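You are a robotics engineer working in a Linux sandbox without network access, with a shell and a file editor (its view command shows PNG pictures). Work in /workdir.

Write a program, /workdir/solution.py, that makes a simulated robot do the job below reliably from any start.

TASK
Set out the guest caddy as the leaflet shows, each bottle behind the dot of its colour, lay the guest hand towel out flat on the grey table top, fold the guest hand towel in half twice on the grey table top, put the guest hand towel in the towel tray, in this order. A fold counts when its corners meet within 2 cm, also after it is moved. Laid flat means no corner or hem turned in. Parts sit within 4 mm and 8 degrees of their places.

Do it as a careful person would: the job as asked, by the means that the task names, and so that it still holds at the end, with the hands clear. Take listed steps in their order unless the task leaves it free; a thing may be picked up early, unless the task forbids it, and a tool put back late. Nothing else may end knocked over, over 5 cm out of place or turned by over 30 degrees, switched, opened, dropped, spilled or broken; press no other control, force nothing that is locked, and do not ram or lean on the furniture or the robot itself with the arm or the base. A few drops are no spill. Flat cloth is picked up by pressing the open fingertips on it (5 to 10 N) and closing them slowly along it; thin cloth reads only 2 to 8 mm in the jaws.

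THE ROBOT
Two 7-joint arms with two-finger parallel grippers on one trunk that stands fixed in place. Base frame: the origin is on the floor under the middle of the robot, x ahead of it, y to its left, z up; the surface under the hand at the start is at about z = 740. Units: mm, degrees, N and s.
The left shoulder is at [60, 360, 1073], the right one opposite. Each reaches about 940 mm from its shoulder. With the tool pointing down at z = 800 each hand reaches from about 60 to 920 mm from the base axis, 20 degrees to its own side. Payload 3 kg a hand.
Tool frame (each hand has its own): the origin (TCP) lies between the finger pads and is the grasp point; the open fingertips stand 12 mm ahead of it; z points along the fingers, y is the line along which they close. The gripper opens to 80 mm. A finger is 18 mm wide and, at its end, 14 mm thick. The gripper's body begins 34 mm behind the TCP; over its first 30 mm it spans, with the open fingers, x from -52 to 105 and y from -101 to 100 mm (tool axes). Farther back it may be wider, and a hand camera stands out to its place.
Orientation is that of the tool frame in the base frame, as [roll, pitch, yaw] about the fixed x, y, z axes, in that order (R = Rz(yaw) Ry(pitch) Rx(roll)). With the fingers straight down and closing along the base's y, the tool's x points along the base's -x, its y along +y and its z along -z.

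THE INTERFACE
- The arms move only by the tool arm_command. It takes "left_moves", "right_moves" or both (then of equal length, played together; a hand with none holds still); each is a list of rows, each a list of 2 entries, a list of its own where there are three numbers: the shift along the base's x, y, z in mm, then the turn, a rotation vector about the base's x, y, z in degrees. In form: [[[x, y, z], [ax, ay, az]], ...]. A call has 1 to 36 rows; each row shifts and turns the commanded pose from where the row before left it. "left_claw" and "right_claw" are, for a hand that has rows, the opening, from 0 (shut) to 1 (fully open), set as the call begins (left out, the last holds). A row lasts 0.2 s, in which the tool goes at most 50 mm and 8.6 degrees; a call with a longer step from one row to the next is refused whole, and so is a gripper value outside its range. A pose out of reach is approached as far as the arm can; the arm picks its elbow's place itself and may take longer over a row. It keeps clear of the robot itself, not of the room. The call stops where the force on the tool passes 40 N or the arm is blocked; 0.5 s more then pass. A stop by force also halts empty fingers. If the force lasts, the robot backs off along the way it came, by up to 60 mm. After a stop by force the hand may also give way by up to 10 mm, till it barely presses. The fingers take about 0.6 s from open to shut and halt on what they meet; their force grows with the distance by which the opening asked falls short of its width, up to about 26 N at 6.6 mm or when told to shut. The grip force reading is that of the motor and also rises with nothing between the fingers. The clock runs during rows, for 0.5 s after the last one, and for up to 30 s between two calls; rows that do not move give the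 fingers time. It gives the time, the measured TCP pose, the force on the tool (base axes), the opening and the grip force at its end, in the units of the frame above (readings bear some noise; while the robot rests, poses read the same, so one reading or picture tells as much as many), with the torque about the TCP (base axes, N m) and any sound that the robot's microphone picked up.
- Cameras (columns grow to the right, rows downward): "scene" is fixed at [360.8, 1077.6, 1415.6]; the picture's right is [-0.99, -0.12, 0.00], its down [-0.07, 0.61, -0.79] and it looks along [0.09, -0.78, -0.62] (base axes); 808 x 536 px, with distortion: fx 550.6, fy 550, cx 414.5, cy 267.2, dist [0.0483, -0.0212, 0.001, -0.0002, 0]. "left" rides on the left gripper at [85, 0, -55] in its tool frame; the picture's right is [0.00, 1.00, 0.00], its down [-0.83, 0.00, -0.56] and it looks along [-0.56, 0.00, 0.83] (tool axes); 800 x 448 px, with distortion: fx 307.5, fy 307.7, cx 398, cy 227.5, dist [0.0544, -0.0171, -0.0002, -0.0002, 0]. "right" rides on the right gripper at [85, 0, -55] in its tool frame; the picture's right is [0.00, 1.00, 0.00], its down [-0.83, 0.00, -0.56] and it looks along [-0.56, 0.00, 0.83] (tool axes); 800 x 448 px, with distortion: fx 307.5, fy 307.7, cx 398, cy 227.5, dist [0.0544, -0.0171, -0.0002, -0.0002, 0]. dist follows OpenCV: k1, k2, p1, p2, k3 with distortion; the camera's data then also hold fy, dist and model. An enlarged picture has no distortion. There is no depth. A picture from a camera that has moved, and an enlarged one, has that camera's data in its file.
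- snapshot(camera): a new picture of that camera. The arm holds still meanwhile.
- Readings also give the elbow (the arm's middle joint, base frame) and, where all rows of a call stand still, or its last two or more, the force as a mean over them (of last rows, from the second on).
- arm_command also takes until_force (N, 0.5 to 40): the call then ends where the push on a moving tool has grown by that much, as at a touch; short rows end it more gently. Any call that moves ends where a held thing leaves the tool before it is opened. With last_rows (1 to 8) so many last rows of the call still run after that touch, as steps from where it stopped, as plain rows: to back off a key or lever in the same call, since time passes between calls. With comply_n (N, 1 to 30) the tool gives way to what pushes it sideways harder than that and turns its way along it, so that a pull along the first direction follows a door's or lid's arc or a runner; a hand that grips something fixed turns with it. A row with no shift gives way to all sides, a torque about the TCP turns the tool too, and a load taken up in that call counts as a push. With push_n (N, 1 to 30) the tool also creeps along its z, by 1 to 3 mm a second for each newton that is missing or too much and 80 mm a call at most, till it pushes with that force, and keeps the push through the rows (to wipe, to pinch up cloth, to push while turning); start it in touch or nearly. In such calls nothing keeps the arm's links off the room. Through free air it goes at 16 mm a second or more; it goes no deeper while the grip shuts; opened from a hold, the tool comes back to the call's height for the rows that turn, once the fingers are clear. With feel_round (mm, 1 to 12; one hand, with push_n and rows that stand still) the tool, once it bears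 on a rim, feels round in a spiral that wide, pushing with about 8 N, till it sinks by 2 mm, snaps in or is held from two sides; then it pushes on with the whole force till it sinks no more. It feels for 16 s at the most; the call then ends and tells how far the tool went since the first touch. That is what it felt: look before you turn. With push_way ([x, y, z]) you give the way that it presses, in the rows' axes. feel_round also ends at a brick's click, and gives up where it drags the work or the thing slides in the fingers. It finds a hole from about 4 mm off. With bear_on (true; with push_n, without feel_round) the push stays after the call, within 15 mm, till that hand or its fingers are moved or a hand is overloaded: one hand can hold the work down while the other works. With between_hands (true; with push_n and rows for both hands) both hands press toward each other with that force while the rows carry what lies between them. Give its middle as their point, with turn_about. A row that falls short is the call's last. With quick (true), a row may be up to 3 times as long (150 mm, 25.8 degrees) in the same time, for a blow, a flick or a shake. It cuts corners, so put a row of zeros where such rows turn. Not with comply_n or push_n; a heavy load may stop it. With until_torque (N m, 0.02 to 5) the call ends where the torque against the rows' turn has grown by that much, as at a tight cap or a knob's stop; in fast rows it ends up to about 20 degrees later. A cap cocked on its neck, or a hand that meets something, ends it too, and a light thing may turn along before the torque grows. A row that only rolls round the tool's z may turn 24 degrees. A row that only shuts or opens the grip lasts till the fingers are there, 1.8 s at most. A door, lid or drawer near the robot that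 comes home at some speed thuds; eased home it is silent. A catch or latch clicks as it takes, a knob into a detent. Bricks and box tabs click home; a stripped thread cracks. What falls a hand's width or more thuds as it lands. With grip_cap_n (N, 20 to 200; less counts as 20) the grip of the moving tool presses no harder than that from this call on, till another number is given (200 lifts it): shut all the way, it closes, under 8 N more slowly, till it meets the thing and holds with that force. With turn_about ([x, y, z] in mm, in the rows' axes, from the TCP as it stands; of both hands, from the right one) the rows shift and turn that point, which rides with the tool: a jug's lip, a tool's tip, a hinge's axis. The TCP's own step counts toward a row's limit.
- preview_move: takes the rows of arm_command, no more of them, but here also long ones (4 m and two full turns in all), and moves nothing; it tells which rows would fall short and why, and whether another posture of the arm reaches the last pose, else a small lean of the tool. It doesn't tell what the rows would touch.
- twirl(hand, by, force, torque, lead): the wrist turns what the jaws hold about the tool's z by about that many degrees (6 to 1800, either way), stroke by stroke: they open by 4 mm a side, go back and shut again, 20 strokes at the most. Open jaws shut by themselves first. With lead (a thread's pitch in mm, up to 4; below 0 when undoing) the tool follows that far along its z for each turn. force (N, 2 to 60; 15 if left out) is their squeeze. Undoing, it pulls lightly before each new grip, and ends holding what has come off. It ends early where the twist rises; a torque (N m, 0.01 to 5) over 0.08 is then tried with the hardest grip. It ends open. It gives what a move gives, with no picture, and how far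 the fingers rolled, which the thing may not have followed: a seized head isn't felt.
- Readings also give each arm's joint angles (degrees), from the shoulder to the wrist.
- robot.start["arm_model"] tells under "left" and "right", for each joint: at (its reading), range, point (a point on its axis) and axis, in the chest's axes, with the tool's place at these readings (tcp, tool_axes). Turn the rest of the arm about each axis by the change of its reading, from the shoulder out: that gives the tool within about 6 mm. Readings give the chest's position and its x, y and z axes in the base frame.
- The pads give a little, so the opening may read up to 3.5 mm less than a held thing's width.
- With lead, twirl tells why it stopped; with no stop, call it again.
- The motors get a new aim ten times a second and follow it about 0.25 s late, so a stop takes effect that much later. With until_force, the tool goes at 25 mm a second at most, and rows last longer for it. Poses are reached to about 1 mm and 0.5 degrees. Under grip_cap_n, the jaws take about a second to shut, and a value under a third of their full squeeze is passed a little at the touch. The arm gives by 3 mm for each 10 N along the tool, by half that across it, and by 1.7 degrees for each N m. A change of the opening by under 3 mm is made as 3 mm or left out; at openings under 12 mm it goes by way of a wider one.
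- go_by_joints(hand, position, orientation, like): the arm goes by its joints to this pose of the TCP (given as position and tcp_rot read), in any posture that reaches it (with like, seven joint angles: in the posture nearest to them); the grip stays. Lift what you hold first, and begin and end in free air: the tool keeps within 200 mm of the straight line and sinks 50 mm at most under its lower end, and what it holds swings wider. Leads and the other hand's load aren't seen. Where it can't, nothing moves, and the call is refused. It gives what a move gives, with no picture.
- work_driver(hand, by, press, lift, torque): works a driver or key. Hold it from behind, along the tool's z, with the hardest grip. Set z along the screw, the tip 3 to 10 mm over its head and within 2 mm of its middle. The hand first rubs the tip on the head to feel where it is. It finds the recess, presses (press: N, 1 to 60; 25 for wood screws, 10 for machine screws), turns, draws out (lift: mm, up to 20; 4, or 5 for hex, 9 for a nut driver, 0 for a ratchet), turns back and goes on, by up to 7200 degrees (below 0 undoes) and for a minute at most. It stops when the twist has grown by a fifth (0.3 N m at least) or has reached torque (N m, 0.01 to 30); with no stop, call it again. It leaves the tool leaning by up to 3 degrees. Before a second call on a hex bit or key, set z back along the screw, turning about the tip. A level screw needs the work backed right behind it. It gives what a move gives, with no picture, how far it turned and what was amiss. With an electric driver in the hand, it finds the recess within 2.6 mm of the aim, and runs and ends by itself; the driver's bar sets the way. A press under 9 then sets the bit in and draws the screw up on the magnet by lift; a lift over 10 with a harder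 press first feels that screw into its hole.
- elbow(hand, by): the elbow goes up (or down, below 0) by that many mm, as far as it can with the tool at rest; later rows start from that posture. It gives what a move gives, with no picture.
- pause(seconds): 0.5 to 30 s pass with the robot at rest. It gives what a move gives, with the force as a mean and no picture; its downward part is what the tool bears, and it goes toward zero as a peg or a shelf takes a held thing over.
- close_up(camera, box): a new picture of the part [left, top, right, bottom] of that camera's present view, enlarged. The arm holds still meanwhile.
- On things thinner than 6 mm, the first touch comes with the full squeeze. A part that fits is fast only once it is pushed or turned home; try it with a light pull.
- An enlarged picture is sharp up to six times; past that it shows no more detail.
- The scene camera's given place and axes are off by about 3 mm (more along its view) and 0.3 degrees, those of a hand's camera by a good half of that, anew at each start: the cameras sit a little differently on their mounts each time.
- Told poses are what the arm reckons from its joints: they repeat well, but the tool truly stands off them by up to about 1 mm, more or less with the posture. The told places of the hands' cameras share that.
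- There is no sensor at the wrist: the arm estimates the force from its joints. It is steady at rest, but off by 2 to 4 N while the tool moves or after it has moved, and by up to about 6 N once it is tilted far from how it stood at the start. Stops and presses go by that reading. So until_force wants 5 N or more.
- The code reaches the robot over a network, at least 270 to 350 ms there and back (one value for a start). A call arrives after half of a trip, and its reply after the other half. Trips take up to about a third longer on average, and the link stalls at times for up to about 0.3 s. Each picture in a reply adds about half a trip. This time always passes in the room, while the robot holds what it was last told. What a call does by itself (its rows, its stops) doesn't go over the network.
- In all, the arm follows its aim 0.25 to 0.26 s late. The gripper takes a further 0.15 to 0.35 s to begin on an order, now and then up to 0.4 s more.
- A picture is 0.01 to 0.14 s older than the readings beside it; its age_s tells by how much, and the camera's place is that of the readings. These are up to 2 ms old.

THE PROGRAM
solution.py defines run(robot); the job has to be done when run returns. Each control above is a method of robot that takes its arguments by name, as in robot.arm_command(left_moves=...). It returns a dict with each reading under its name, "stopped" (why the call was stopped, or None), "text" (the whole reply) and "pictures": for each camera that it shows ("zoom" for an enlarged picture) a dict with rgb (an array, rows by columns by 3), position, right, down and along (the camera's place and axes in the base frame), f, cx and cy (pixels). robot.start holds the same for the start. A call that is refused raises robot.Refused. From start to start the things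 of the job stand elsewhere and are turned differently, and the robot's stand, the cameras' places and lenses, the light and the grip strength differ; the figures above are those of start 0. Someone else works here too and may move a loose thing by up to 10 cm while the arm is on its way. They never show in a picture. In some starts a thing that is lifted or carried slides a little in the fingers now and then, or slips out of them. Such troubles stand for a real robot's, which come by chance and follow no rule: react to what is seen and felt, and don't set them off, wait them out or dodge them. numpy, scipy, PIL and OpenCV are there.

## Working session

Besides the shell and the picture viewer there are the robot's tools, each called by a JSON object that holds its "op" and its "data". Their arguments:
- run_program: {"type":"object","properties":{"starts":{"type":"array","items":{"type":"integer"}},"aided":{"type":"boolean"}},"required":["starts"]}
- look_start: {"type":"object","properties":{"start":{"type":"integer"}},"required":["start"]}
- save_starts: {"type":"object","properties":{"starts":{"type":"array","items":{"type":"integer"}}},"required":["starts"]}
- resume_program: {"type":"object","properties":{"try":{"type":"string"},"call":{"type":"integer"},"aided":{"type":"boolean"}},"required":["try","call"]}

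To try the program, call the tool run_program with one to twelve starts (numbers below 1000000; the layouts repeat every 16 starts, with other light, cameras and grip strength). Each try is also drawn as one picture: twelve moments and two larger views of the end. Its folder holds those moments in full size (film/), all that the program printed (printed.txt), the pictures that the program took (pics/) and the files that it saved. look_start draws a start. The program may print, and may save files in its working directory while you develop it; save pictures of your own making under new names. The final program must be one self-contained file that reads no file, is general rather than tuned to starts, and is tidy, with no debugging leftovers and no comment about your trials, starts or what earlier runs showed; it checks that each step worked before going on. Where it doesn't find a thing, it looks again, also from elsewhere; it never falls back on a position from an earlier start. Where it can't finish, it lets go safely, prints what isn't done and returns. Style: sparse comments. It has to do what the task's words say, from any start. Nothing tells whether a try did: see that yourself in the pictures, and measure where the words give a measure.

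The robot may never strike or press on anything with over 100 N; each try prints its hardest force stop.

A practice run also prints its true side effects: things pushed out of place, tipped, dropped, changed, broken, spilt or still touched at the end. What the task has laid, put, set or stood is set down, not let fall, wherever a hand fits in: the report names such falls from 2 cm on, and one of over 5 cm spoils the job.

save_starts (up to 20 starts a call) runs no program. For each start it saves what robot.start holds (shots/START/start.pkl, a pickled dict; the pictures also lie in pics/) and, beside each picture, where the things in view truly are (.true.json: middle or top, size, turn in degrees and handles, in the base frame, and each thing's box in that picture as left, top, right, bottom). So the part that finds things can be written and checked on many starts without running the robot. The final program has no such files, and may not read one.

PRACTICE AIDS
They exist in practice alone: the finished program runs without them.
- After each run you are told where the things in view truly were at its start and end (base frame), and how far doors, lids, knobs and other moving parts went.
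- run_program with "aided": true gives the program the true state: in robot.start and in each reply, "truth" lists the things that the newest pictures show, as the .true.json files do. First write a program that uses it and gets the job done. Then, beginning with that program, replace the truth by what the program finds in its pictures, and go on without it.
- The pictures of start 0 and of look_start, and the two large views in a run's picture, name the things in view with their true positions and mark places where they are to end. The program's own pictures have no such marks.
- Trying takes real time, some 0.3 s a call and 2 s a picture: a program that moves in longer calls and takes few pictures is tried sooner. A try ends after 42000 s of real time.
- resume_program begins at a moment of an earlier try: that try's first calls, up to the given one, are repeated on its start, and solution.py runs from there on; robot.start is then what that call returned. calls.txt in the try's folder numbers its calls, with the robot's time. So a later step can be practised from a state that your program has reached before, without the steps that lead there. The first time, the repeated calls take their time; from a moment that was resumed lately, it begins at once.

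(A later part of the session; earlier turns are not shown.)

```bash
cd /workdir; cat src/a_base.py src/h_main.py
```

```text
"""Sets out the guest caddy, then lays out, folds and puts away the guest hand towel.

A pose is [x, y, z, yaw, lean x, lean y]: the tool points down, is turned by yaw (at 0 its camera
is on the robot's side), and its fingers then lean toward (lean x, lean y) by that many degrees.
"""
import copy
import itertools
import math
from collections import namedtuple

import cv2
import numpy as np
from scipy.optimize import minimize
from scipy.spatial import cKDTree
from scipy.spatial.transform import Rotation

TABLE = 740.0
HANDS = ("left", "right")
SIDE = {"left": 1, "right": -1}
OTHER = {"left": "right", "right": "left"}
SHOULDER = {"left": np.array([60.0, 360, 1073]), "right": np.array([60.0, -360, 1073])}
CAMERA_AT = np.array([85.0, 0, -55])
FINGERTIP = 12.0
DOWNWARD = np.diag([-1.0, 1, -1])
STILL = [[0, 0, 0], [0, 0, 0]]
norm = np.linalg.norm


class GiveUp(Exception):
    """A step can't be finished."""


# ---------------------------------------------------------------- geometry

def vec(*parts):
    return np.hstack(parts).astype(float)


def unit(v):
    return v / np.maximum(norm(v, axis=-1, keepdims=True), 1e-9)


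def heading(v):
    return math.degrees(math.atan2(v[1], v[0]))


def way(angle):
    angle = np.radians(angle)
    return np.stack([np.cos(angle), np.sin(angle)], -1)


def left_of(v):
    return np.stack([-v[..., 1], v[..., 0]], -1)


def wrap(angle, middle=0.0, span=360.0):
    return (angle - middle + span / 2) % span - span / 2 + middle


def cost_of(option):
    return option[0]


def turn(x=0.0, y=0.0, z=0.0):
    return cv2.Rodrigues(np.radians(vec(x, y, z)))[0]


def rigid(rotation, origin):
    frame = np.eye(4)
    frame[:3, :3], frame[:3, 3] = rotation, origin
    return frame


def upright(xy, z=TABLE, yaw=0.0):
    return rigid(turn(z=yaw), vec(xy[:2], z))


def stands(frame):
    return frame[2, 2] > 0.7


def roll_of(frame):
    """How far a lying thing has rolled from having its y axis up."""
    return math.degrees(math.atan2(frame[2, 0], frame[2, 1]))


def carry(frame, points):
    return np.asarray(points) @ frame[:3, :3].T + frame[:3, 3]


def at_height(xy, z):
    xy = np.asarray(xy, float)
    return np.concatenate([xy, np.full(xy.shape[:-1] + (1,), float(z))], -1)


def axes(pose):
    return turn(pose[5], -pose[4]) @ turn(z=pose[3]) @ DOWNWARD


def frame_of(pose):
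    return rigid(axes(pose), pose[:3])


def azimuth(hand, xy):
    return heading(xy[:2] - SHOULDER[hand][:2])


def easy_yaw(hand, xy, yaw, span=360.0):
    """The equivalent yaw nearest to the middle of the last joint's range."""
    return wrap(yaw, azimuth(hand, xy) - 45 * SIDE[hand], span)


def pose_of(hand, frame):
    z = frame[:3, 2]
    lean = unit(z[:2]) * math.degrees(math.atan2(norm(z[:2]), -z[2]))
    yaw = heading((turn(lean[1], -lean[0]).T @ frame[:3, :3] @ DOWNWARD)[:, 0])
    return vec(frame[:3, 3], easy_yaw(hand, frame[:3, 3], yaw), lean)


def moved(pose, xy=(0, 0), z=0.0):
    return pose + vec(xy, z, 0, 0, 0)


def tips_at(xy, z, yaw=0.0, lean=(0, 0)):
    pose = vec(xy, z, yaw, lean)
    pose[:3] -= FINGERTIP * axes(pose)[:, 2]
    return pose


def stretch(hand, pose):
    """Distance from the shoulder to the wrist."""
    z = axes(pose)[:, 2]
    d = SHOULDER[hand] - (pose[:3] - 207 * z)
    along = d @ z
    return math.hypot(along, math.sqrt(max(d @ d - along ** 2, 0)) - 88)


def strain(hand, pose):
    """0 for an easy pose, more toward the arm's limits, infinite beyond them."""
    length = stretch(hand, pose)
    twist = abs(pose[3] - azimuth(hand, pose) + 45 * SIDE[hand])
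    if not 222 < length < 686 or twist > 155:
        return math.inf
    return 0.5 * max(0, 270 - length, length - 640) + 0.3 * max(0, twist - 110) + 2 * max(0, twist - 147)


# ---------------------------------------------------------------- obstacles

class Block:
    """An upright prism on the table: a rectangle, grown by a radius."""

    def __init__(self, middle, top, half=(0, 0), yaw=0.0, radius=0.0):
        self.middle, self.top, self.half, self.radius = vec(middle[:2]), top, vec(half), radius
        self.axes = turn(z=yaw)[:2, :2]

    def beside(self, xy):
        q = np.abs((xy - self.middle) @ self.axes) - self.half
        return norm(np.maximum(q, 0), axis=-1) + np.minimum(q.max(-1), 0) - self.radius

    def distance(self, points, far=40.0):
        points = points[points[:, 2] < self.top + far]
        if not len(points):
            return far
        side, above = self.beside(points[:, :2]), points[:, 2] - self.top
        outside = np.hypot(np.maximum(side, 0), np.maximum(above, 0))
        return (outside + np.minimum(np.maximum(side, above), 0)).min()


class Heap(Block):
    """Discs round these spots."""

    def __init__(self, spots, top, radius):
        super().__init__((0, 0), top, radius=radius)
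        self.spots = cKDTree(spots)

    def beside(self, xy):
        return self.spots.query(xy)[0] - self.radius


def lattice(*spans, step=14.0):
    lines = [np.linspace(a, b, math.ceil(abs(b - a) / step) + 1) for a, b in spans]
    return np.stack(np.meshgrid(*lines, indexing="ij"), -1).reshape(-1, len(spans))


PALM = np.vstack([
    lattice((-20, 20), (-101, 101), (-34, -34)),
    lattice((-24, 24), (-101, 101), (-60, -60), step=24),
    lattice((-32, 32), (-101, 101), (-95, -95), step=32),
    lattice((-52, -28), (-35, 35), (-85, -45), step=24),
    lattice((45, 106), (-21, 21), (-80, -40), step=21),
    *[at_height(r * way(np.arange(0, 360, 30)), z) for r, z in ((50, -105), (55, -150), (62, -200), (62, -250))],
])


def fingers(gap):
    one = np.vstack([lattice((-9, 9), (gap / 2, gap / 2 + thick), (z, z), step=9)
                     for z, thick in ((12, 14), (-5, 15), (-18, 21), (-30, 26))])
    return np.vstack([one, one * (1, -1, 1)])


def crowding(pose, gap, blocks, gripped=(), room=12.0):
    """0 where the hand has room, more as it nears things, infinite where it would touch."""
    frame = frame_of(pose)
    palm, tips = carry(frame, PALM), carry(frame, fingers(gap))
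    if palm[:, 2].min() < TABLE + 4 or tips[:, 2].min() < TABLE + 0.5:
        return math.inf
    whole = np.vstack([palm, tips])
    gaps = np.array([b.distance(whole) for b in blocks] + [b.distance(palm) + 6 for b in gripped] + [room])
    return math.inf if gaps.min() < 0.5 else float(np.sum(np.maximum(room - gaps, 0) ** 2) * 40 / room ** 2)


# ---------------------------------------------------------------- arms

class Arms:
    def __init__(self, robot):
        self.robot, self.now = robot, robot.start

    def frame(self, hand):
        rotation = Rotation.from_euler("xyz", self.now[hand + "_tcp_rot"], degrees=True)
        return rigid(rotation.as_matrix(), self.now[hand + "_position"])

    def pose(self, hand):
        return pose_of(hand, self.frame(hand))

    def gap(self, hand):
        return self.now[hand + "_finger_gap"]

    def rows(self, paths, step, swing):
        """Rows that take each hand through its list of poses, all hands in time."""
        paths = {hand: [self.pose(hand), *path] for hand, path in paths.items()}
        rows = {hand: [] for hand in paths}
        for legs in zip(*[zip(path, path[1:]) for path in paths.values()]):
            count = max(math.ceil(max(norm((b - a)[:3]) / step, (abs(b[3] - a[3]) + norm((b - a)[4:])) / swing, 1))
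                        for a, b in legs)
            for hand, (a, b) in zip(paths, legs):
                poses = np.linspace(a, b, count + 1)
                for p, q in zip(poses, poses[1:]):
                    spin = Rotation.from_matrix(axes(q) @ axes(p).T).as_rotvec(degrees=True)
                    rows[hand].append([(q - p)[:3].tolist(), spin.tolist()])
        return rows

    def command(self, rows, gap=None, **options):
        for hand, moves in rows.items():
            options[hand + "_moves"] = moves
            if gap is not None:
                options[hand + "_claw"] = min(gap, 80) / 80
        self.now = self.robot.arm_command(**options)
        return not self.now["stopped"]

    def hold(self, hands, rows=1, gap=None, **options):
        return self.command({hand: [STILL] * rows for hand in hands}, gap, **options)

    def follow(self, paths, step=48.0, gap=None, **options):
        """True if the hands went all the way."""
        rows = self.rows(paths, step, 8.4)
        for i in range(0, max(map(len, rows.values())), 36):
            if not self.command({hand: moves[i:i + 36] for hand, moves in rows.items()}, gap, **options):
                return False
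        if self.lag(paths) > 2.5 and not options:
            self.hold(paths)
        return self.lag(paths) < 8

    def lag(self, paths):
        return max(norm((self.pose(hand) - path[-1])[:3]) for hand, path in paths.items())

    def move(self, hand, *poses, **options):
        return self.follow({hand: poses}, **options)

    def settle(self, hand, pose):
        for _ in range(3):
            error = self.pose(hand) - pose
            if norm(error[:3]) < 0.4 and norm(error[3:]) < 0.4:
                break
            self.move(hand, pose, pose)

    def route(self, hand, start, goal, height):
        """Up, round the shoulder at no less than that height, and down."""
        first, last = start.copy(), goal.copy()
        first[2], last[2] = max(start[2], height), max(goal[2], height)
        shoulder = SHOULDER[hand][:2]
        path = []
        for share in np.linspace(0, 1, math.ceil(norm((last - first)[:2]) / 140) + 1)[1:]:
            pose = first + share * (last - first)
            radius = np.interp(share, (0, 1), [norm(p[:2] - shoulder) for p in (first, last)])
            angle = np.interp(share, (0, 1), [azimuth(hand, p) for p in (first, last)])
            pose[:2] = shoulder + radius * way(angle)
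            path.append(pose)
        return [first] * bool(first[2] > start[2] + 1) + path + [goal] * bool(last[2] > goal[2] or not path)

    def travel(self, hand, goal, height=890.0, **options):
        if self.move(hand, *self.route(hand, self.pose(hand), goal, height), **options):
            return True
        return not self.now["stopped"] and min(self.pose(hand)[2], goal[2]) >= height and self.by_joints(hand, goal)

    def by_joints(self, hand, goal, **options):
        turns = Rotation.from_matrix(axes(goal)).as_euler("xyz", degrees=True)
        try:
            self.now = self.robot.go_by_joints(hand=hand, position=goal[:3].tolist(), orientation=turns.tolist(), **options)
        except self.robot.Refused:
            return False
        return self.lag({hand: [goal]}) < 8

    def routes(self, goals, height):
        paths = {hand: self.route(hand, self.pose(hand), goal, height) for hand, goal in goals.items()}
        return {hand: path + path[-1:] * (max(map(len, paths.values())) - len(path)) for hand, path in paths.items()}

    def can_follow(self, paths):
        rows = self.rows(paths, 400, 60)
        try:
            reply = self.robot.preview_move(**{hand + "_moves": moves for hand, moves in rows.items()})
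        except self.robot.Refused:
            return False
        return "every row is in reach" in reply["text"]




# ---------------------------------------------------------------- the job

def do_job(bench, undone):
    caddy = Caddy(bench)
    view = bench.get_bearings()
    caddy.read_dots(view)
    towel = Towel(bench)
    undone["caddy"] = caddy.set_out(view)
    for _ in range(2):
        if undone["caddy"]:
            towel.draw_aside()
            undone["caddy"] = caddy.set_out()
    undone["towel"] = [] if towel.put_away() else ["its corners meeting within 2 cm"]
    undone["caddy"] = ["the last check"]
    caddy.look_over()
    undone["caddy"] = caddy.set_out()


def run(robot):
    bench = Bench(robot)
    undone = {"caddy": [part.name for part in bench.parts], "towel": ["folding it and putting it in the tray"]}
    try:
        do_job(bench, undone)
    except Exception as reason:
        print("Stopped:", reason)
    bench.clear_hands()
    print("\n".join(f"Not done, {job}: {', '.join(what)}" for job, what in undone.items() if what) or "Done.")
```

```bash
cd /workdir; sed -n 225,490p src/g_towel.py
```

```text
        """Where the near hem is to lie when the towel is spread, where the far one when it is folded,
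        and toward which side the second fold goes."""
        blocks, edge, rated = self.bench.blocks(), self.bench.edge, []
        area = lattice((0, LENGTH), (-WIDTH / 2, WIDTH / 2), step=12)
        area = area[np.abs((area - (LENGTH / 2, 0)) / (LENGTH, WIDTH)).max(1) > 0.49]
        for near in lattice((edge + 12, edge + 132), self.bench.caddy[1, 3] + (270, 550), step=8):
            clear = np.array([block.beside(area + near).min() for block in blocks])
            folded = min(norm(near + (9, 135 * SIDE[hand]) - SHOULDER[hand][:2]) for hand in HANDS)
            far = max(norm(near + (LENGTH, 135 * SIDE[hand]) - SHOULDER[hand][:2]) for hand in HANDS)
            rated.append((np.sum((40 - clear).clip(0) ** 2) / 16 + max(0, edge + 34 - near[0]) ** 2 / 8
                          + max(0, 325 - folded) ** 2 / 25 + max(0, far - 790) ** 2 / 400
                          + sum(4 * max(0, 24 - norm(near - old)) for old in self.shunned), near))
        for _, self.near in sorted(rated, key=cost_of)[:40]:
            if self.first_strokes(level_quad(self.near, LENGTH), self.near + (280, 0), blocks)[0].cost < math.inf:
                break
        rated = []
        for shift in lattice((200, 320), (-40, 40), step=40):
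            far = self.near + shift
            clear = min(block.beside(area * (0.6, 1) + far - (FOLDED_LENGTH + 20, 0)).min() for block in blocks)
            cost = (self.first_strokes(level_quad(self.near, LENGTH), far, blocks)[0].cost + max(0, 45 - clear) ** 2 / 12
                    + 0.3 * abs(shift[1]) + 0.03 * abs(far[0] - 580))
            half = level_quad(far - (FOLDED_LENGTH, 0), FOLDED_LENGTH)
            rated += [(cost + stroke.cost - 4 * sideways, far, sideways, stroke)
                      for sideways in (1, -1) for stroke in self.second_strokes(half, sideways, blocks)]
        rated.sort(key=cost_of)
        _, self.far, self.sideways, _ = next((option for option in rated if option[0] < math.inf
                                              and self.approach(option[3].picks, option[3].drops)), rated[0])
        self.shunned.append(self.near)

    def grips(self, hand, corner, sense, pinch, blocks):
        """(cost, pose) for the ways to pinch the hem that leaves a corner anticlockwise (1) or clockwise (-1)."""
        hem, found = heading(corner.inward) - sense * corner.angle / 2, []
        side = pinch.from_side + np.clip(pinch.depth / math.tan(math.radians(min(corner.angle, 90))), 0, 16)
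        for skew, pitch in itertools.product((0, -14, 16, -26, 32), range(-36, 37, 6)):
            if pitch == -36 and found and min(map(cost_of, found)) < 15 + abs(skew):
                break
            along = way(hem - sense * skew)
            at = corner.at + (side - 0.5 * skew) * way(hem) - pinch.from_side * along
            pose = pinching(hand, at, along, sense * left_of(along), pinch, pitch)
            cost = strain(hand, pose) + 0.3 * abs(pitch) + abs(skew) if tips_of(pose)[0] > self.bench.edge + 8 else math.inf
            if cost < math.inf and (crowded := crowding(moved(pose, z=2), pinch.gap, blocks)) < 15:
                found.append((cost + crowded, pose))
        return found

    def hem_grips(self, first, second, pinch):
        """Poses of both hands for pinching the ends of a hem, the best first, then some with more room between them."""
        blocks, found = self.bench.blocks(), []
        for hand in HANDS:
            turning = wrap(heading((first.at - second.at) * SIDE[hand]) - 90)
            if abs(turning) > 135:
                continue
            untwisted = ([grip for grip in self.grips(h, *end, pinch, blocks) if abs(grip[1][3] + 90 * SIDE[h] - turning) < 120]
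                         for h, end in ((hand, (first, 1)), (OTHER[hand], (second, -1))))
            options = [(a + b + elbow_room({hand: p, OTHER[hand]: q}) + abs(turning) / 4, {hand: p, OTHER[hand]: q})
                       for (a, p), (b, q) in itertools.product(*untwisted)]
            while options:
                found.append(min(options, key=cost_of))
                options = [option for option in options if wrist_gap(option[1]) > wrist_gap(found[-1][1]) + 35]
        return [poses for cost, poses in sorted(found, key=cost_of)[:5] if cost < 170]

    def crosswise_site(self):
        """Where to lay a long hem so that both hands can then take the short one on the right."""
        for shift in sorted(lattice((20, 100), (50, 130), step=40), key=norm):
            near = self.near + shift
            if self.hem_grips(*hem_between(near + (0, -190), near + (WIDTH, -190)), SINGLE):
                return near
        return self.near + (60, 70)

    def plain_grip(self, outline, wanted):
        """A pose for pinching a pleat out of the cloth, well inside the outline and near the wanted spot."""
        blocks, rated = self.bench.blocks(), []
        spots = lattice(*zip(outline.points.min(0), outline.points.max(0)), step=15)
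        spots = sorted(spots, key=lambda spot: norm(spot - wanted) - 4 * min(outline.inside(spot), 40))
        tray = Block(self.bench.tray[:3, 3], TABLE + 35, (131, 96), heading(self.bench.tray[:, 0]))
        for rank, spot in enumerate(spots[:60]):
            in_tray = tray.beside(spot) < -40
            for hand, yaw in itertools.product(HANDS, (0, 45, 90, 135)):
                pose = tips_at(spot, TABLE + 6 + 32 * in_tray, easy_yaw(hand, spot, yaw, 180))
                pose = eased({hand: pose}, way(yaw))[hand]
                cost = strain(hand, pose) + 0.3 * norm(pose[4:]) + rank if spot[0] > self.bench.edge + 45 else math.inf
                if cost < math.inf:
                    rated.append((cost + crowding(pose, 60, blocks), {hand: pose}))
            if rated and min(rated, key=cost_of)[0] < rank + 15:
                break
        return next((poses for cost, poses in sorted(rated, key=cost_of)[:6] if cost < math.inf and self.hover(poses)), None)

    # ---- handling

    def approach(self, poses, *later):
        """Paths to over these poses, if the hands can go on from there through the later ones."""
        for aside in (set(HANDS) - set(poses), HANDS):
            for hand in aside:
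                self.bench.park(hand)
            paths = self.arms.routes(eased(raised(poses, 95)), self.bench.headroom())
            if self.arms.can_follow({hand: paths[hand] + [step[hand] for step in (poses, *later)] for hand in poses}):
                return paths
        return None

    def hover(self, poses, *later):
        paths = self.approach(poses, *later)
        return paths and self.arms.follow(paths, gap=80)

    def pinch(self, poses, pinch):
        arms, near = self.arms, raised(poses, 3 + 2.4 * pinch.layers)
        arms.follow(together(eased(raised(poses, 65)), *[raised(poses, 42)] * 3), gap=pinch.gap)
        arms.follow(together(near), 8, until_force=9)
        if all(arms.pose(hand)[2] < near[hand][2] + 8 for hand in poses):
            arms.follow(together(*[raised(poses, -ARM_GIVE)] * 2), 0.8 + 0.4 * pinch.layers, grip_cap_n=20)
            self.squeeze({hand: inward_of(pose, pinch) for hand, pose in poses.items()}, pinch)
        self.misses = 0 if self.holds(poses) else self.misses + 1
        return not self.misses or self.release(poses, pinch.gap)

    def squeeze(self, inward, pinch):
        """Closes by steps, while the hands follow so that the inner fingers stay where they are."""
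        gaps = (pinch.gap, 0.72 * pinch.gap, 0.46 * pinch.gap, 0)
        for wide, narrow, sink in zip(gaps, gaps[1:], (slope_of(pinch), slope_of(pinch) / 2, 0)):
            shift = (wide - max(narrow, 3 * pinch.taken)) / 4
            self.arms.command({hand: [[(shift * vec(way, -sink)).tolist(), [0, 0, 0]]] * 2 + [STILL]
                               for hand, way in inward.items()}, narrow)
        self.arms.command({hand: [[[0, 0, 5], [0, 0, 0]]] + [STILL] * 2 for hand in inward}, 0)

    def pleat(self, poses):
        """Feels down onto the cloth and pinches it."""
        self.arms.hold(poses, gap=60)
        low = {hand: moved(pose, z=TABLE + 2.5 - carry(frame_of(pose), fingers(60))[:, 2].min()) for hand, pose in poses.items()}
        self.arms.follow(together(low), 5, until_force=6)
        self.arms.hold(poses, 4, push_n=7)
        self.arms.hold(poses, 6, gap=0, push_n=7, grip_cap_n=20)
        return self.holds(poses) or self.release(poses)

    def holds(self, hands):
        return all(1.2 < self.arms.gap(hand) < 27 for hand in hands)

    def held(self, hands):
        return {hand: self.arms.pose(hand) for hand in hands}

    def carry(self, *steps, step=25):
        paths = together(*steps)
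        self.arms.follow(paths, step)
        return not self.arms.now["stopped"] and self.arms.lag(paths) < 25 and self.holds(paths)

    def release(self, hands, gap=50, shift=(0, 0)):
        rows = [STILL] * 3 + [[[*map(float, vec(shift) / 3), 0], [0, 0, 0]]] * (3 if any(shift) else 1)
        self.arms.command(dict.fromkeys(hands, rows), max(gap, *(self.arms.gap(hand) + 8 for hand in hands)))
        poses = self.held(hands)
        self.arms.follow(together(raised(poses, 25), eased(raised(poses, 100))), 20)
        return False

    def diagonal(self, hand):
        onward = unit(vec(LENGTH, 200))
        return trailing([hand], 0, self.near + (15, -100), onward, 440)

    def put_down(self):
        """After a slip, whatever is still held is trailed down toward the robot."""
        hands = [hand for hand in HANDS if self.holds([hand])]
        if hands and self.arms.pose(hands[0])[2] > TABLE + 70:
            hand = hands[0]
            self.bench.park(OTHER[hand])
            self.carry(*[step for step in self.diagonal(hand)[4:] if step[hand][2] < self.arms.pose(hand)[2] + 30])
        self.note(self.near + (180, 0), 4 if self.layers == 4 else 1, self.hem_end)
        return self.release(hands[:1] or HANDS)

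    def draw_taut(self, half):
        """Parts the hands till the hem between them pulls; gives half their distance."""
        self.arms.follow(together(abreast(HANDS, 190, self.near + (150, 0), 280)), 2, until_force=6)
        return max(half, np.subtract(*[tips_of(self.arms.pose(hand)) for hand in HANDS])[1] / 2 - 2)

    def lay(self, poses, doubled=False, farther=0):
        """Lifts the pinched towel till it hangs, and trails it down onto the site.
        If the hands hold it doubled, the free end is laid where they can take it next."""
        lifted, two_hems = eased(raised(poses, 50)), min(map(self.arms.gap, HANDS)) > 6.5
        half = np.clip(norm(np.subtract(*map(tips_of, poses.values()))) / 2 - 8, 110, 122)
        if not self.carry(lifted, *swing(lifted, abreast(HANDS, half, self.near + (150, 0), 280)), step=35):
            return self.put_down()
        half, spare = self.draw_taut(half), 100 * doubled
        self.crosswise = self.crosswise + 1 if half > 148 else 0
        if self.crosswise:
            origin, length = self.crosswise_site(), WIDTH
            steps = trailing(HANDS, min(half, 170), origin, AHEAD, WIDTH + 25)
        else:
            origin, length = self.near + (farther, 0), LENGTH - spare
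            steps = trailing(HANDS, half, origin, AHEAD, LENGTH, spare)
            self.hint = [origin + (length - 30, WIDTH / 2 * side) for side in (1, -1)], -2
        steps = [clear_of(self.bench.blocks(), step) for step in steps]
        if not (self.carry(*swing(self.held(HANDS), steps[0]), step=35) and self.carry(*steps[1:])):
            return self.put_down()
        self.note(origin + (length / 2, 0), 1, 180.0 * two_hems)
        return self.release(HANDS, 32, -36 * AHEAD)

    def shake_out(self, outline):
        """Lets the towel hang from one hand, and trails it down."""
        seen = self.layers == 4 and outline.is_rectangle(*SHAPES[2], self.hem_end) and self.inspect(outline)
        poses = seen and self.take_corner(seen[0], seen[2], TOP_CORNER._replace(outer=TOP_CORNER.outer - 1.5))
        if not poses:
            poses = self.plain_grip(outline, outline.points[np.argmax(outline.points @ (1, self.sideways))])
            if not poses:
                raise GiveUp("the towel is out of reach")
            if not self.pleat(poses):
                return
        (hand, pose), self.crosswise = *self.held(poses).items(), 0
        self.note(self.near + (180, 0))
        lifted, steps = [eased({hand: moved(pose, z=z)}) for z in (60, 300)], self.diagonal(hand)
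        if not (self.carry(*lifted, *swing(lifted[1], steps[0]), step=35) and self.carry(*steps[1:])):
            return self.put_down()
        self.release(poses)

    def drag(self, outline, spot, shift):
        """Draws the cloth near the spot over the table."""
        poses = self.plain_grip(outline, spot)
        if poses and self.pleat(poses):
            lifted = raised(self.held(poses), 12)
            self.carry(lifted, eased({hand: moved(pose, shift) for hand, pose in lifted.items()}), step=15)
            self.release(poses, 70)
        return poses is not None

    def draw_in(self, outline, first, second):
        """Draws a hem that can't be pinched to where both hands have room at it."""
        blocks, ends, shifts = self.bench.blocks(), np.array([first.at, second.at]), lattice((-160, 160), (-160, 160), step=20)
        places, body = ends + shifts[:, None], outline.points[::10] + 0.7 * shifts[:, None]
        room, clear = (np.min([block.beside(points) for block in blocks], (0, 2)) for points in (places, body))
        outside = places - places.clip((max(self.bench.edge + 50, 385), -270), (700, 270))
        cost = (norm(shifts, axis=1) + 3 * norm(outside, axis=2).sum(1) + 4 * (70 - room).clip(0) + 4 * (10 - clear).clip(0)
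                + 8 * (self.bench.edge + 15 - body[..., 0].min(1)).clip(0))
        shift = shifts[np.argmin(cost + 1000 * (norm(shifts, axis=1) < 35))]
        self.hint = ends + shift, -2.5
        return self.drag(outline, ends.mean(0) + 65 * left_of(unit(second.at - first.at)), shift + 30 * unit(shift))

    def draw_aside(self):
        """Draws the towel away from the caddy, and off the parts that it covers."""
        outline, middle = self.look(), self.bench.caddy[:2, 3]
        nearest = outline.points[norm(outline.points - middle, axis=1).argmin()]
        away = unit(unit(outline.middle - nearest) + (0, 1))
        self.drag(outline, nearest + 95 * unit(outline.middle - nearest), 130 * away)

    def peel(self, ends):
        """One try at laying a towel that is folded once by its upper hem."""
        pinch = TOP_LAYER._replace(outer=TOP_LAYER.outer + self.lift, from_side=TOP_LAYER.from_side + 8 * self.tries)
        self.upper_hem, self.tries = None, self.tries + 1
        poses = next(filter(self.hover, self.hem_grips(*hem_between(*ends), pinch)), None)
        if not (poses and self.pinch(poses, pinch)):
            self.lift -= 1.5
        elif max(map(self.arms.gap, HANDS)) > 7.3:
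            self.lift += 2
            self.release(HANDS, pinch.gap)
        else:
            self.lay(poses, farther=20)

    def lay_by_hem(self, outline):
        """One try at laying the towel by its likeliest hem; False if none can be reached."""
        (spots, weight), self.hint = self.hint, ([], 0)

        def doubt(hem):
            return hem[0] + weight * all(any(norm(end.at - spot) < 75 for spot in spots) for end in hem[1:])

        pinch, longest = deeper(SINGLE, self.misses), 345 if self.crosswise > 1 else math.inf
        hems = sorted((hem for hem in outline.hems() if norm(hem[1].at - hem[2].at) < longest), key=doubt)[:8]
        for hem in hems:
            ends, second_best = hem[1:], doubt(hem) > doubt(hems[0]) + 0.7
            if second_best and (outline.area < 0.7 or self.crosswise > 1) and self.slides < 2:
                self.slides += 1
                if self.draw_in(outline, *hems[0][1:]):
                    return True
            poses = next(filter(self.hover, self.hem_grips(*ends, pinch)), None)
            if poses:
                self.slides, self.hint = 0, ([end.at for end in ends], 2 * self.misses - 1)
                if self.pinch(poses, pinch):
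```

```bash
cd /workdir; cat src/d_bench.py; cat src/f_outline.py; cat /tmp/e1.py | head -20; cat dev/w8.py; cat dev/y2.py; cat dev/mk.sh
```

```text
# ---------------------------------------------------------------- the table

PARKED = {hand: vec(330, 680 * SIDE[hand], 1080, 10 * SIDE[hand], 0, 0) for hand in HANDS}
UPRIGHT_ARM = [-50, -10, 0, 135, 0, 55, -40]


def yaws(limit, step):
    return [turn(z=angle) for angle in range(-limit, limit + 1, step)]


class Bench:
    """What is known of the table and of the things on it."""

    def __init__(self, robot):
        self.arms = Arms(robot)
        self.eyes = Eyes(self.arms)
        self.parts = make_parts()
        self.caddy = self.leaflet = self.tray = self.edge = None
        self.rest = []
        self.cloth = np.zeros((0, 2))

    def headroom(self):
        """The height at which an empty hand passes over all parts."""
        return max([TABLE + 92] + [part.block(part.frame).top for part in self.parts if part.frame is not None]) + 60

    def park(self, hand):
        pose = self.arms.pose(hand)
        if norm((pose - PARKED[hand])[:3]) > 30:
            aside = eased({hand: moved(pose, (0, 150 * SIDE[hand]))})[hand]
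            if norm((pose - self.arms.pose(OTHER[hand]))[:2]) < 240 and not crowding(aside, 80, self.blocks()):
                self.arms.move(hand, aside)
            if self.arms.travel(hand, PARKED[hand], 980, gap=80) and abs(self.arms.now[hand + "_joint angles"][2]) > 18:
                self.arms.by_joints(hand, PARKED[hand], like=UPRIGHT_ARM)

    def clear_hands(self):
        """Sets down whatever is still held, and takes both hands away."""
        arms = self.arms
        for hand in HANDS:
            if 1.2 < arms.gap(hand) < 75 and arms.now[hand + "_grip_force"] > 8:
                pose = arms.pose(hand)
                arms.move(hand, moved(pose, z=TABLE + 22 - pose[2]), step=10, until_force=7)
                arms.hold([hand], 3, gap=arms.gap(hand) + 20)
        for hand in HANDS:
            self.park(hand)

    def look_at(self, xy, distance=450, hand=None):
        hand = hand or HANDS[int(xy[1] < 60)]
        poses = [looking(vec(xy, TABLE), distance, yaw, slant)
                 for slant in (4, 16, 30, -8, -20) for yaw in (0, azimuth(hand, xy))]
        self.park(OTHER[hand])
        self.arms.travel(hand, min(poses, key=lambda pose: strain(hand, pose)), 980, gap=80)
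        return self.eyes.look(hand)

    def bodies(self, but=None):
        return [body for part in self.parts if part is not but and part.frame is not None for body in part.bodies()]

    def spot_caddy(self, view, hidden=()):
        view, best = view.without(self.bodies() + list(hidden)), (0, 0, None)
        if self.caddy is not None:
            frame, score = fit(CADDY, self.caddy, [view], on_table(7, 2.5))
            best = score, 1, frame
        if best[0] < 0.46:
            spots = lattice((250, 850), (-900, 300), step=8)
            found = search(CADDY, [view], spots, TABLE, yaws(40, 5), on_table(10, 4), least=0.15)
            best = max([best] + [f for f in found if f[0] > max(0.4, best[0] + 0.1)], key=cost_of)
        if best[0] < 0.33:
            return False
        for part in self.parts:
            if part.home:
                part.frame = best[2] @ np.linalg.inv(self.caddy) @ part.frame
        self.caddy = best[2]
        return True

    def spot_leaflet(self, views):
        spots = self.caddy[:2, 3] + lattice((80, 260), (-240, 240), step=7)
        found = search(LEAFLET, views, spots, TABLE, yaws(16, 2), on_table(10, 2), least=0.15)
        if found and found[0][0] > 0.3:
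            self.leaflet = found[0][2]

    def spot_edge(self, view):
        y = view.eye[1]
        found = search(TABLE_EDGE, [view], lattice((120, self.caddy[0, 3] - 70), (y, y), step=4), TABLE, [np.eye(3)],
                       [slide((1, 0, 0), 6), pivot((0, 0, 1), 2)], least=0.55, tries=2)
        for score, colour, frame in found[:1]:
            floor = carry(frame, level((-25, -25), (-200, 200), 0, 100))
            if score > 0.4 and colour > 0.55 and view.eye[0] > frame[0, 3] - 70 and view.covers(floor):
                self.edge = frame[0, 3]
        return self.edge is not None

    def spot_tray(self, views):
        if self.tray is not None:
            frame, score = fit(TRAY, self.tray, views, on_table(7, 3))
            if score > 0.36 and sum(TRAY.matches(view, frame) for view in views) > 0.35:
                self.tray = frame
                return True
        spots = lattice((250, 850), (-150, 900), step=14)
        for score, _, frame in search(TRAY, views, spots, TABLE, yaws(90, 10), on_table(14, 6), 0.5, tries=5)[:1]:
            if score > 0.25 and (self.tray is None or max(TRAY.edges(view, frame)[3] for view in views) > 0.9):
                self.tray = frame
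                return True
        return False

    def find_tray(self):
        places = [] if self.tray is None else [self.tray[:2, 3]] * 2
        for place in places[:1] + [vec(560, y) for y in (400, 650, 150)] + places[1:]:
            if self.spot_tray([self.look_at(place, 480)]) and norm(self.tray[:2, 3] - place) < 200:
                return
        raise GiveUp("the towel tray isn't found")

    def spot_cloth(self, view):
        mask = cv2.morphologyEx(np.uint8(view.mask("purple")) & view.open, cv2.MORPH_OPEN, np.ones((15, 15)))
        points = view.onto(np.argwhere(mask[::4, ::4])[:, ::-1] * 4, TABLE + 12) if mask.any() else np.zeros((0, 2))
        self.cloth = np.unique((points / 20).round(), axis=0) * 20

    def get_bearings(self):
        views = itertools.chain(self.eyes.first.values(), (self.look_at(vec(520, y)) for y in (-300, -600, 0, 300)))
        if not any(self.spot_caddy(view) for view in views):
            raise GiveUp("the caddy isn't found")
        views = (self.look_at(self.caddy[:2, 3] - (back, -150)) for back in (220, 320, 420))
        if not any(self.spot_edge(view) for view in itertools.chain(self.eyes.first.values(), views)):
            raise GiveUp("the table's edge isn't found")
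        views = [*self.eyes.first.values(), self.look_at(self.caddy[:2, 3] - (100, 0))]
        self.spot_caddy(views[-1])
        self.spot_leaflet(views)
        self.spot_tray([self.eyes.first["left"], self.eyes.look("left")])
        return views[-1]

    def fixtures(self, hollow):
        """Blocks for the things that are to stay where they are; of a hollow tray, for its walls."""
        yaw = heading(self.caddy[:, 0])
        blocks = [Block(carry(self.caddy, (x, y, 0)), TABLE + top, half, yaw) for x, y, top, half in (
            (0, 0, CADDY_FLOOR, (67, 125)), (32, 0, CADDY_PLATE, (35, 125)), (*DISH_SEAT, 14, (30, 47)))]
        front = self.caddy @ upright((95, 0), 0) if self.leaflet is None else self.leaflet
        blocks += [Block(carry(front, (97 + 12 * k, 0, 0)), TABLE + min(265, 24 * (k + 1) / LEAFLET_LEAN),
                         (97 - 12 * k, 340 if self.leaflet is None else 210), heading(front[:, 0])) for k in range(6)]
        if self.tray is not None:
            pieces = ([(141 * side, 0, (0, 106), 3) for side in (1, -1)] + [(0, 106 * side, (141, 0), 3) for side in (1, -1)]
                      if hollow else [(0, 0, (131, 96), 14)])
            blocks += [Block(carry(self.tray, (x, y, 0)), TABLE + 35, half, heading(self.tray[:, 0]), radius)
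                       for x, y, half, radius in pieces]
        return blocks + self.rest

    def blocks(self, but=None, hollow=False):
        return self.fixtures(hollow) + [p.block(p.frame) for p in self.parts if p is not but and p.frame is not None]




# ---------------------------------------------------------------- the towel's outline

WIDTH, LENGTH, LAYER = 297.0, 411.0, 6.0
Corner = namedtuple("Corner", "at inward angle doubt step")


def line_through(points):
    """The middle, direction and scatter of points along a line."""
    middle = points.mean(0)
    _, spread, axis = np.linalg.svd(points - middle, full_matrices=False)
    return middle, axis[0] * np.sign(axis[0] @ (points[-1] - points[0]) + 1e-9), spread[1] / math.sqrt(len(points))


def crossing(a, u, b, v):
    return a + u * ((b - a) @ left_of(v)) / (u @ left_of(v) + 1e-9)


def hem_between(first, second):
    return [Corner(end, way(heading(second - first) + turn), 90.0, 0.0, 0) for end, turn in ((first, 45), (second, 135))]


class Outline:
    """The rim of the towel on the table, anticlockwise in steps of 2 mm, where it lies so many layers deep."""

    def __init__(self, view, layers=1):
        self.points, self.seen, self.area, self.corners = np.zeros((0, 2)), np.zeros(0, bool), 0.0, []
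        mask = cv2.morphologyEx(np.uint8(view.mask("purple")) & view.open, cv2.MORPH_CLOSE, np.ones((3, 3)))
        bulk = cv2.morphologyEx(mask, cv2.MORPH_OPEN, np.ones((15, 15)))
        _, pieces = cv2.connectedComponents(mask)
        spots = view.onto(np.argwhere(bulk[::4, ::4])[:, ::-1] * 4, TABLE) if bulk[::4, ::4].any() else np.zeros((0, 2))
        near = pieces[::4, ::4][bulk[::4, ::4] > 0][(np.abs(spots - (560, 50)) < (440, 700)).all(1)]
        if len(near) < 40:
            return
        large = cv2.resize(np.float32(pieces == np.bincount(near).argmax()), None, fx=3, fy=3)
        rims = cv2.findContours(np.uint8(large > 0.5), cv2.RETR_EXTERNAL, cv2.CHAIN_APPROX_NONE)[0]
        pixels = (max(rims, key=len)[:, 0] - 1) / 3
        high, low = view.onto(pixels, TABLE + LAYER * layers), view.onto(pixels, TABLE + 1)
        sense = np.sign(cv2.contourArea(np.float32(high), True))
        inward = sense * left_of(np.roll(high, -12, 0) - np.roll(high, 12, 0))
        points = np.where(((view.eye[:2] - high) * inward).sum(1, keepdims=True) < 0, low, high)[::int(sense)]
        points = np.mean([np.roll(points, k, 0) for k in range(-3, 4)], 0)
        run = np.cumsum(norm(points - np.roll(points, 1, 0), axis=1))
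        at = np.arange(0, run[-1], 2.0)
        self.points = np.column_stack([np.interp(at, run, c) for c in points.T])
        seen = cv2.erode(view.open, np.ones((7, 7)))[view.index(pixels)][::int(sense)]
        self.seen = np.interp(at, run, seen) > 0.99
        self.area = cv2.contourArea(np.float32(self.points)) / (WIDTH * LENGTH)
        self.find_corners()

    def find_corners(self):
        """A corner of the towel is square and sharp, between straight hems; a fold seldom is all that."""
        points = self.points
        before, after = unit(points - np.roll(points, 10, 0)), unit(np.roll(points, -10, 0) - points)
        bend = np.degrees(np.arctan2((left_of(before) * after).sum(1), (before * after).sum(1)))
        for i in np.flatnonzero((bend > 45) & (bend >= np.max([np.roll(bend, k) for k in range(-10, 11)], 0))):
            arms = [points.take(i + np.arange(*span), 0, mode="wrap") for span in ((-17, -2), (3, 18))]
            if self.seen.take(i + np.arange(-9, 10), mode="wrap").all():
                (a, u, first), (b, v, second) = map(line_through, arms)
                angle, tip = 180 - wrap(heading(v) - heading(u), 90), crossing(a, u, b, v)
                blunt = norm(points.take(i + np.arange(-4, 5), 0, mode="wrap") - tip, axis=1).min()
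                doubt = abs(angle - 88) / 15 + blunt / 3 + (first + second) / 1.5
                self.corners.append(Corner(tip if blunt < 6 else points[i], unit(v - u), angle, doubt, i))

    def plain_spot(self, step):
        middle, along, _ = line_through(self.points.take(step + np.arange(-12, 13), 0, mode="wrap"))
        return Corner(middle, left_of(along), 180.0, 3.5, step % len(self.points))

    def hems(self):
        """(doubt, first end, second end) for stretches of the rim that may be a short hem, likeliest first."""
        pairs, found = list(itertools.permutations(self.corners, 2)), []
        for corner in self.corners:
            pairs += [(corner, self.plain_spot(corner.step + 140)), (self.plain_spot(corner.step - 140), corner)]
        for a, b in pairs:
            chord, rim = norm(a.at - b.at), 2 * ((b.step - a.step) % len(self.points))
            if 190 < chord < 420:
                misfit = min(abs(rim - WIDTH), abs(rim - LENGTH) + 30) / 20 + (rim - chord) / 40
                found.append((a.doubt + b.doubt + misfit, a, b))
        return sorted(found, key=lambda hem: hem[0])

    @property
    def middle(self):
        return (self.points.min(0) + self.points.max(0)) / 2

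    def inside(self, xy):
        return cv2.pointPolygonTest(np.float32(self.points), tuple(xy), True)

    def square_corner(self, xy, yaw, within):
        """Where the outermost layers near xy end, for a corner that points toward yaw; None if it isn't in view."""
        near = np.flatnonzero(norm(self.points - xy, axis=1) < within)
        if not len(near):
            return None
        tip = near[np.argmax(self.points[near] @ way(yaw))]
        steps = tip + np.arange(-14, 15)
        rim, normals = self.points.take(steps, 0, mode="wrap"), way(yaw + vec(-45, 45))
        corner = (rim @ normals.T).max(0) @ normals
        good = self.seen.take(steps[7:-7], mode="wrap").all() and norm(corner - self.points[tip]) < 19
        return corner if good else None

    def quad(self, ahead=0.0):
        """Looking that way, the corners at the far right, far left, near left and near right; None if it has no four."""
        yaws = wrap(cv2.minAreaRect(np.float32(self.points))[2], ahead, 90) + vec(-45, 45, 135, 225)
        corners = [self.square_corner(self.middle, yaw, LENGTH) for yaw in yaws]
        return None if any(corner is None for corner in corners) else np.array(corners)

    def end_corners(self, ahead):
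        """The right and the left end of a short hem that lies that way, if one does."""
        for _ in range(2):
            ends = [self.square_corner(self.middle, ahead + side, LENGTH) for side in (-45, 45)]
            if any(end is None for end in ends):
                return None
            ahead = heading(ends[1] - ends[0]) - 90
        return ends if abs(norm(ends[1] - ends[0]) - WIDTH) < 35 else None

    def is_rectangle(self, depth, width, slack, ahead=0.0):
        quad = self.quad(ahead)
        if quad is None:
            return False
        lengths = norm(quad - np.roll(quad, 1, 0), axis=1)
        filled = self.area * WIDTH * LENGTH / cv2.contourArea(np.float32(quad))
        return np.abs(lengths - [depth, width] * 2).max() < slack and abs(filled - 1) < 0.07


def top_corner(view, near, normals, layers):
    """The corner of the uppermost layer: going outward along either normal, it ends at the first dark line."""
    steps, ends = np.arange(-70.0, 36.0), vec(-25, -25)
    for k in (0, 1, 0, 1):
        beside = ends[1 - k] - np.arange(7, 24, 2)
        spots = near + steps[:, None, None] * normals[k] + beside[:, None] * normals[1 - k]
        pixels = np.float32(view.pixels(at_height(spots, TABLE + LAYER * layers)))
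        profile = np.log(cv2.remap(np.float32(view.image[..., 0]), pixels, None, cv2.INTER_LINEAR).clip(0.02))
        dark = np.flatnonzero(np.median(profile[:-4] - profile[4:], 1) > 0.14)
        if not len(dark):
            return None
        ends[k] = steps[dark[0] + 3]
    return near + ends @ normals
import re
def sub(f,a,b):
    s=open(f).read(); assert s.count(a)==1,(f,a,s.count(a)); open(f,'w').write(s.replace(a,b))
g='/workdir/src/g_towel.py'
sub(g,"TOP_CORNER = Pinch(4, 1, 44, 50, 17.9, 17.5, 20, 40)","TOP_CORNER = Pinch(4, 1, 44, 50, 18.4, 19.6, 20, 40)")
sub(g,'''        along = way(heading(corner.inward) - sense * corner.angle / 2)
        at = corner.at + along * np.clip(pinch.depth / math.tan(math.radians(min(corner.angle, 90))), 0, 16)
        found = []
        for pitch in range(-36, 37, 6):
            pose = pinching(hand, at, along, sense * left_of(along), pinch, pitch)
            cost = strain(hand, pose) + 0.3 * abs(pitch) if tips_of(pose)[0] > self.bench.edge + 8 else math.inf
            if cost < math.inf and (crowded := crowding(moved(pose, z=2), pinch.gap, blocks)) < 15:
                found.append((cost + crowded, pose))
        return found
''','''        hem, found = heading(corner.inward) - sense * corner.angle / 2, []
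        side = pinch.from_side + np.clip(pinch.depth / math.tan(math.radians(min(corner.angle, 90))), 0, 16)
        for skew, pitch in itertools.product((0, -14, 16, -26, 32), range(-36, 37, 6)):
            if pitch == -36 and found and min(map(cost_of, found)) < 15 + abs(skew):
                break
            along = way(hem - sense * skew)
def state(T):
    C=tw()[T.order]; X=way(T.hem_end); N=np.array([X,T.sideways*left_of(X)])
    return [I([*(N@(c-C[0])[:2]),c[2]-740]) for c in C[1:]],spreadof(C[:,:2])
_in=Towel.inspect
def inspect(T,o):
    r=_in(T,o); tray=T.in_tray(o.middle)
    if hasattr(T,'order'): log(SPY.n,SPY.t,'INSP','tray' if tray else 'table',r and I(r[2]@r[1]),*state(T),sides(o,T.hem_end),*(['low',I(r[2]@(r[0]+r[1]-LOW[0])),I(LOW[0]-tw()[T.order[0],:2])] if r and LOW[0] is not None else [])); LOW[0]=None
    return r
Towel.inspect=inspect
_sq=Towel.square_up
LOW=[None]
def square_up(T,o,wanted,low=None):
    LOW[0]=low; r=_sq(T,o,wanted,low); log(SPY.n,SPY.t,'TRAY' if T.in_tray(o.middle) else 'ERR2',r<20,round(r,1) if r<99 else None,*state(T)); return r
Towel.square_up=square_up
_ff=Towel.first_fold
def first_fold(T,o):
    C=tw(); i=np.argsort(C[:,0]); B,A=(sorted(j,key=lambda k:-C[k,1]*T.sideways) for j in(i[:2],i[2:])); T.order=[A[0],B[0],B[1],A[1]]
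    r=_ff(T,o); C=tw()[T.order]; f=vec(1,T.sideways,1)
    log(SPY.n,SPY.t,'ERR1',r,I((C[1]-C[0])*f),I((C[2]-C[3])*f)); return r
Towel.first_fold=first_fold
_lk=Towel.look
def look(T,layers=1):
    if SPY.t>LIMIT and SPY.truth: raise GiveUp('time')
    o=_lk(T,layers); twlog(f'look a{o.area:.2f} {sides(o,T.hem_end)}'); return o
Towel.look=look
_lay=Towel.lay
def lay(T,p,d=False,farther=0): log('   lay short' if d else '   lay sure'); return _lay(T,p,d,farther)
Towel.lay=lay
_pa=Towel.put_away
def put_away(T):
    try: return _pa(T)
    except GiveUp as e: log(SPY.n,SPY.t,'GIVEUP',e); return False
Towel.put_away=put_away
LIMIT=980
def bt(s):
    if 'guest caddy' not in SPY.truth: return ''
    t,c=SPY.truth.get('guest toothbrush'),SPY.truth['guest caddy']; F=upright(c['centre'],TABLE,c['yaw']+90)
    return t and f"true{(carry(np.linalg.inv(F),t['centre'])[:2]-(36.6,-98)).round()} z{t['foot_top_z'][0]} tilt{t['tilt']} yaw{I(wrap(t['yaw']-c['yaw']))} caddy{c['centre'][:2]} est{s.bench.caddy[:2,3]}"

_dj=do_job
def do_job(*a):
    try: _dj(*a); log(SPY.n,SPY.t,'DONE',a[1])
    except Exception:
        import traceback; log('CRASH',traceback.format_exc()[-500:]); raise
_run=run
@guarded
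def run(robot):
    trace_towel(); trace(Caddy,'set_out',args=False); trace(Caddy,'put_in'); trace(Caddy,'look_over'); trace(Caddy,'plan',args=False); trace(Caddy,'see_brush_in_hole',lambda s,v:bt(s),False); trace(Towel,'crosswise_site')
    trace(Caddy,'is_home',lambda s,p,v:f'{tr(p.name)} seat{s.seat(p)[:2,3]}')
    _run(robot)
LIMIT=560
@guarded
def run(robot):
    if 'truth' not in robot.start and 'R' not in globals(): return _run(robot._r)
    trace_towel()
    b=Bench(robot); b.get_bearings(); loose(b); T=Towel(b)
    try:
        while SPY.t<LIMIT: r=T.put_away(); log(SPY.n,SPY.t,'DONE',r); T.shunned=[]
    except GiveUp as e: log('GIVEUP',e)
    b.clear_hands()
#!/bin/bash
cd /workdir; fs=""; for f in "$@"; do fs="$fs dev/$f.py"; done; cat src/*.py dev/dbg.py dev/c3.py $fs > solution.py; python -m py_compile solution.py && wc -l solution.py
```

```bash
cd /workdir; sed -n 488,545p src/g_towel.py; cp -r src src_043
```

```text
            if poses:
                self.slides, self.hint = 0, ([end.at for end in ends], 2 * self.misses - 1)
                if self.pinch(poses, pinch):
                    self.hint = [], 0
                    self.lay(poses, max(map(self.arms.gap, HANDS)) > 5.55 or doubt(hem) > 6)
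                return True
        return False

    def spread(self, outline):
        """One round toward a flat towel."""
        if self.layers == 4 and self.tries < 5 and outline.is_rectangle(*SHAPES[2], self.hem_end):
            return self.unfold(outline)
        halved = self.layers == 2 or outline.is_rectangle(*SHAPES[1])
        ends = halved and self.tries < 4 and (self.upper_hem or outline.end_corners(self.hem_end))
        if ends:
            return self.peel(ends)
        layered = self.layers == 4 or any(outline.is_rectangle(*SHAPES[1], ahead) for ahead in (0, 90))
        missed = self.misses > 3 or self.misses and outline.points[:, 0].min() < self.bench.edge
        if layered or missed or not self.lay_by_hem(outline):
            self.misses = self.slides = 0
            self.shake_out(outline)

    # ---- folding

    def take_hem(self, stroke, pinch):
        """Looks at two corners again from above them, and pinches them; gives the distance between them."""
        inward = across(stroke.starts, midway(stroke.targets) - midway(stroke.starts))
        corners = self.sight(stroke.starts, -inward, pinch.layers, 30)
        if not corners:
            return None
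        poses = {hand: pinching(hand, corners[hand], facing(corners)[hand], inward, pinch, stroke.pitches[hand]) for hand in HANDS}
        if not self.pinch(poses, pinch):
            return None
        if min(map(self.arms.gap, HANDS)) < 2.4 * pinch.taken:
            self.misses += 1
            return self.release(HANDS, pinch.gap)
        return norm(np.subtract(*corners.values()))

    def turn_over(self, strokes, pinch, length, aim):
        """Carries a hem over the towel's middle; in the first fold the whole towel is drawn along to the far end of the site.
        It aims by the corners that it sees at the targets. Gives the stroke as it was done, if it was."""
        pinch = deeper(pinch, self.misses)
        stroke = next((s for s in strokes if s.cost < math.inf and self.hover(s.picks, s.drops)), None)
        span = stroke and self.take_hem(stroke, pinch)
        self.idle = 0 if span else self.idle + 1
        if not span:
            return None
        targets = stroke.targets
        onward = across(targets, midway(targets) - midway(stroke.starts))
        flap, low = length / 2 - pinch.in_jaws, TABLE + 6 + 12 * pinch.taken

        def over(back, z, roll=0):
            corners, along = aim(targets, span), facing(targets)
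            poses = {hand: on_hem(hand, corners[hand] + pinch.from_side * along[hand] - back * onward, along[hand],
                                  onward, z + roll / 4, stroke.pitches[hand], -roll) for hand in HANDS}
            return eased(poses, onward) if z > low + 30 else poses

        def arc(along, up, roll=0):
```

```bash
cd /workdir/dev; cat reg43.py; python reg43.py 2>&1 | tail -90
```

```text
import re,glob,ast
import numpy as np
R=[];TR=[]
for f in sorted(glob.glob('runs/0[34]*_start*/log.txt')):
    e=None;last=None
    for l in open(f):
        if 'ERR1' in l:
            m=re.findall(r'\[[-\d, ]*\]',l)
            e=[ast.literal_eval(x) for x in m[:2]] if len(m)>1 else None; last=None
        if 'INSP' in l:
            m=re.search(r'INSP (\w+) (\[.*?\]|None) (\[\[.*?\]\])',l)
            if not m: continue
            S=np.array(ast.literal_eval(m.group(3))); meas=ast.literal_eval(m.group(2))
            if m.group(1)=='table':
                if e and len(e[0])==3 and np.abs(S[:,:2]).max()<45: R.append((f[5:17],*e[0][:2],*e[1][:2],*S[:,:2].ravel()))
                e=None; last=S
            elif last is not None:
                if np.abs(S[:,:2]).max()<45: TR.append((*last[:,:2].ravel(),*S[:,:2].ravel(),*(meas or (np.nan,)*2)))
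                last=None
names=[r[0] for r in R]; A=np.array([r[1:] for r in R],float); print(len(A),sorted(set(n[:3] for n in names)))
X=np.c_[np.ones(len(A)),A[:,:4]]
for n,y in (('x34',A[:,6]-A[:,8]),('s34',A[:,7]-A[:,9]),('x4',A[:,8]),('s4',A[:,9])):
    c=np.linalg.lstsq(X,y,rcond=None)[0]; print(n,c.round(2),'sd',(y-X@c).std().round(1),'raw',y.mean().round(1),y.std().round(1))
    X2=X[:,:4]; c=np.linalg.lstsq(X2,y,rcond=None)[0]; print('  ',c.round(2),(y-X2@c).std().round(1))
T=np.array(TR,float); print(len(T)); D=T[:,6:12]-T[:,:6]; print('shift',D.mean(0).round(1),D.std(0).round(1)); print(np.c_[T[:,:12]].astype(int)); print(np.corrcoef(D.T).round(1))
0 []
Traceback (most recent call last):
  File "/workdir/dev/reg43.py", line 21, in <module>
    X=np.c_[np.ones(len(A)),A[:,:4]]
                            ~^^^^^^
IndexError: too many indices for array: array is 1-dimensional, but 2 were indexed
```

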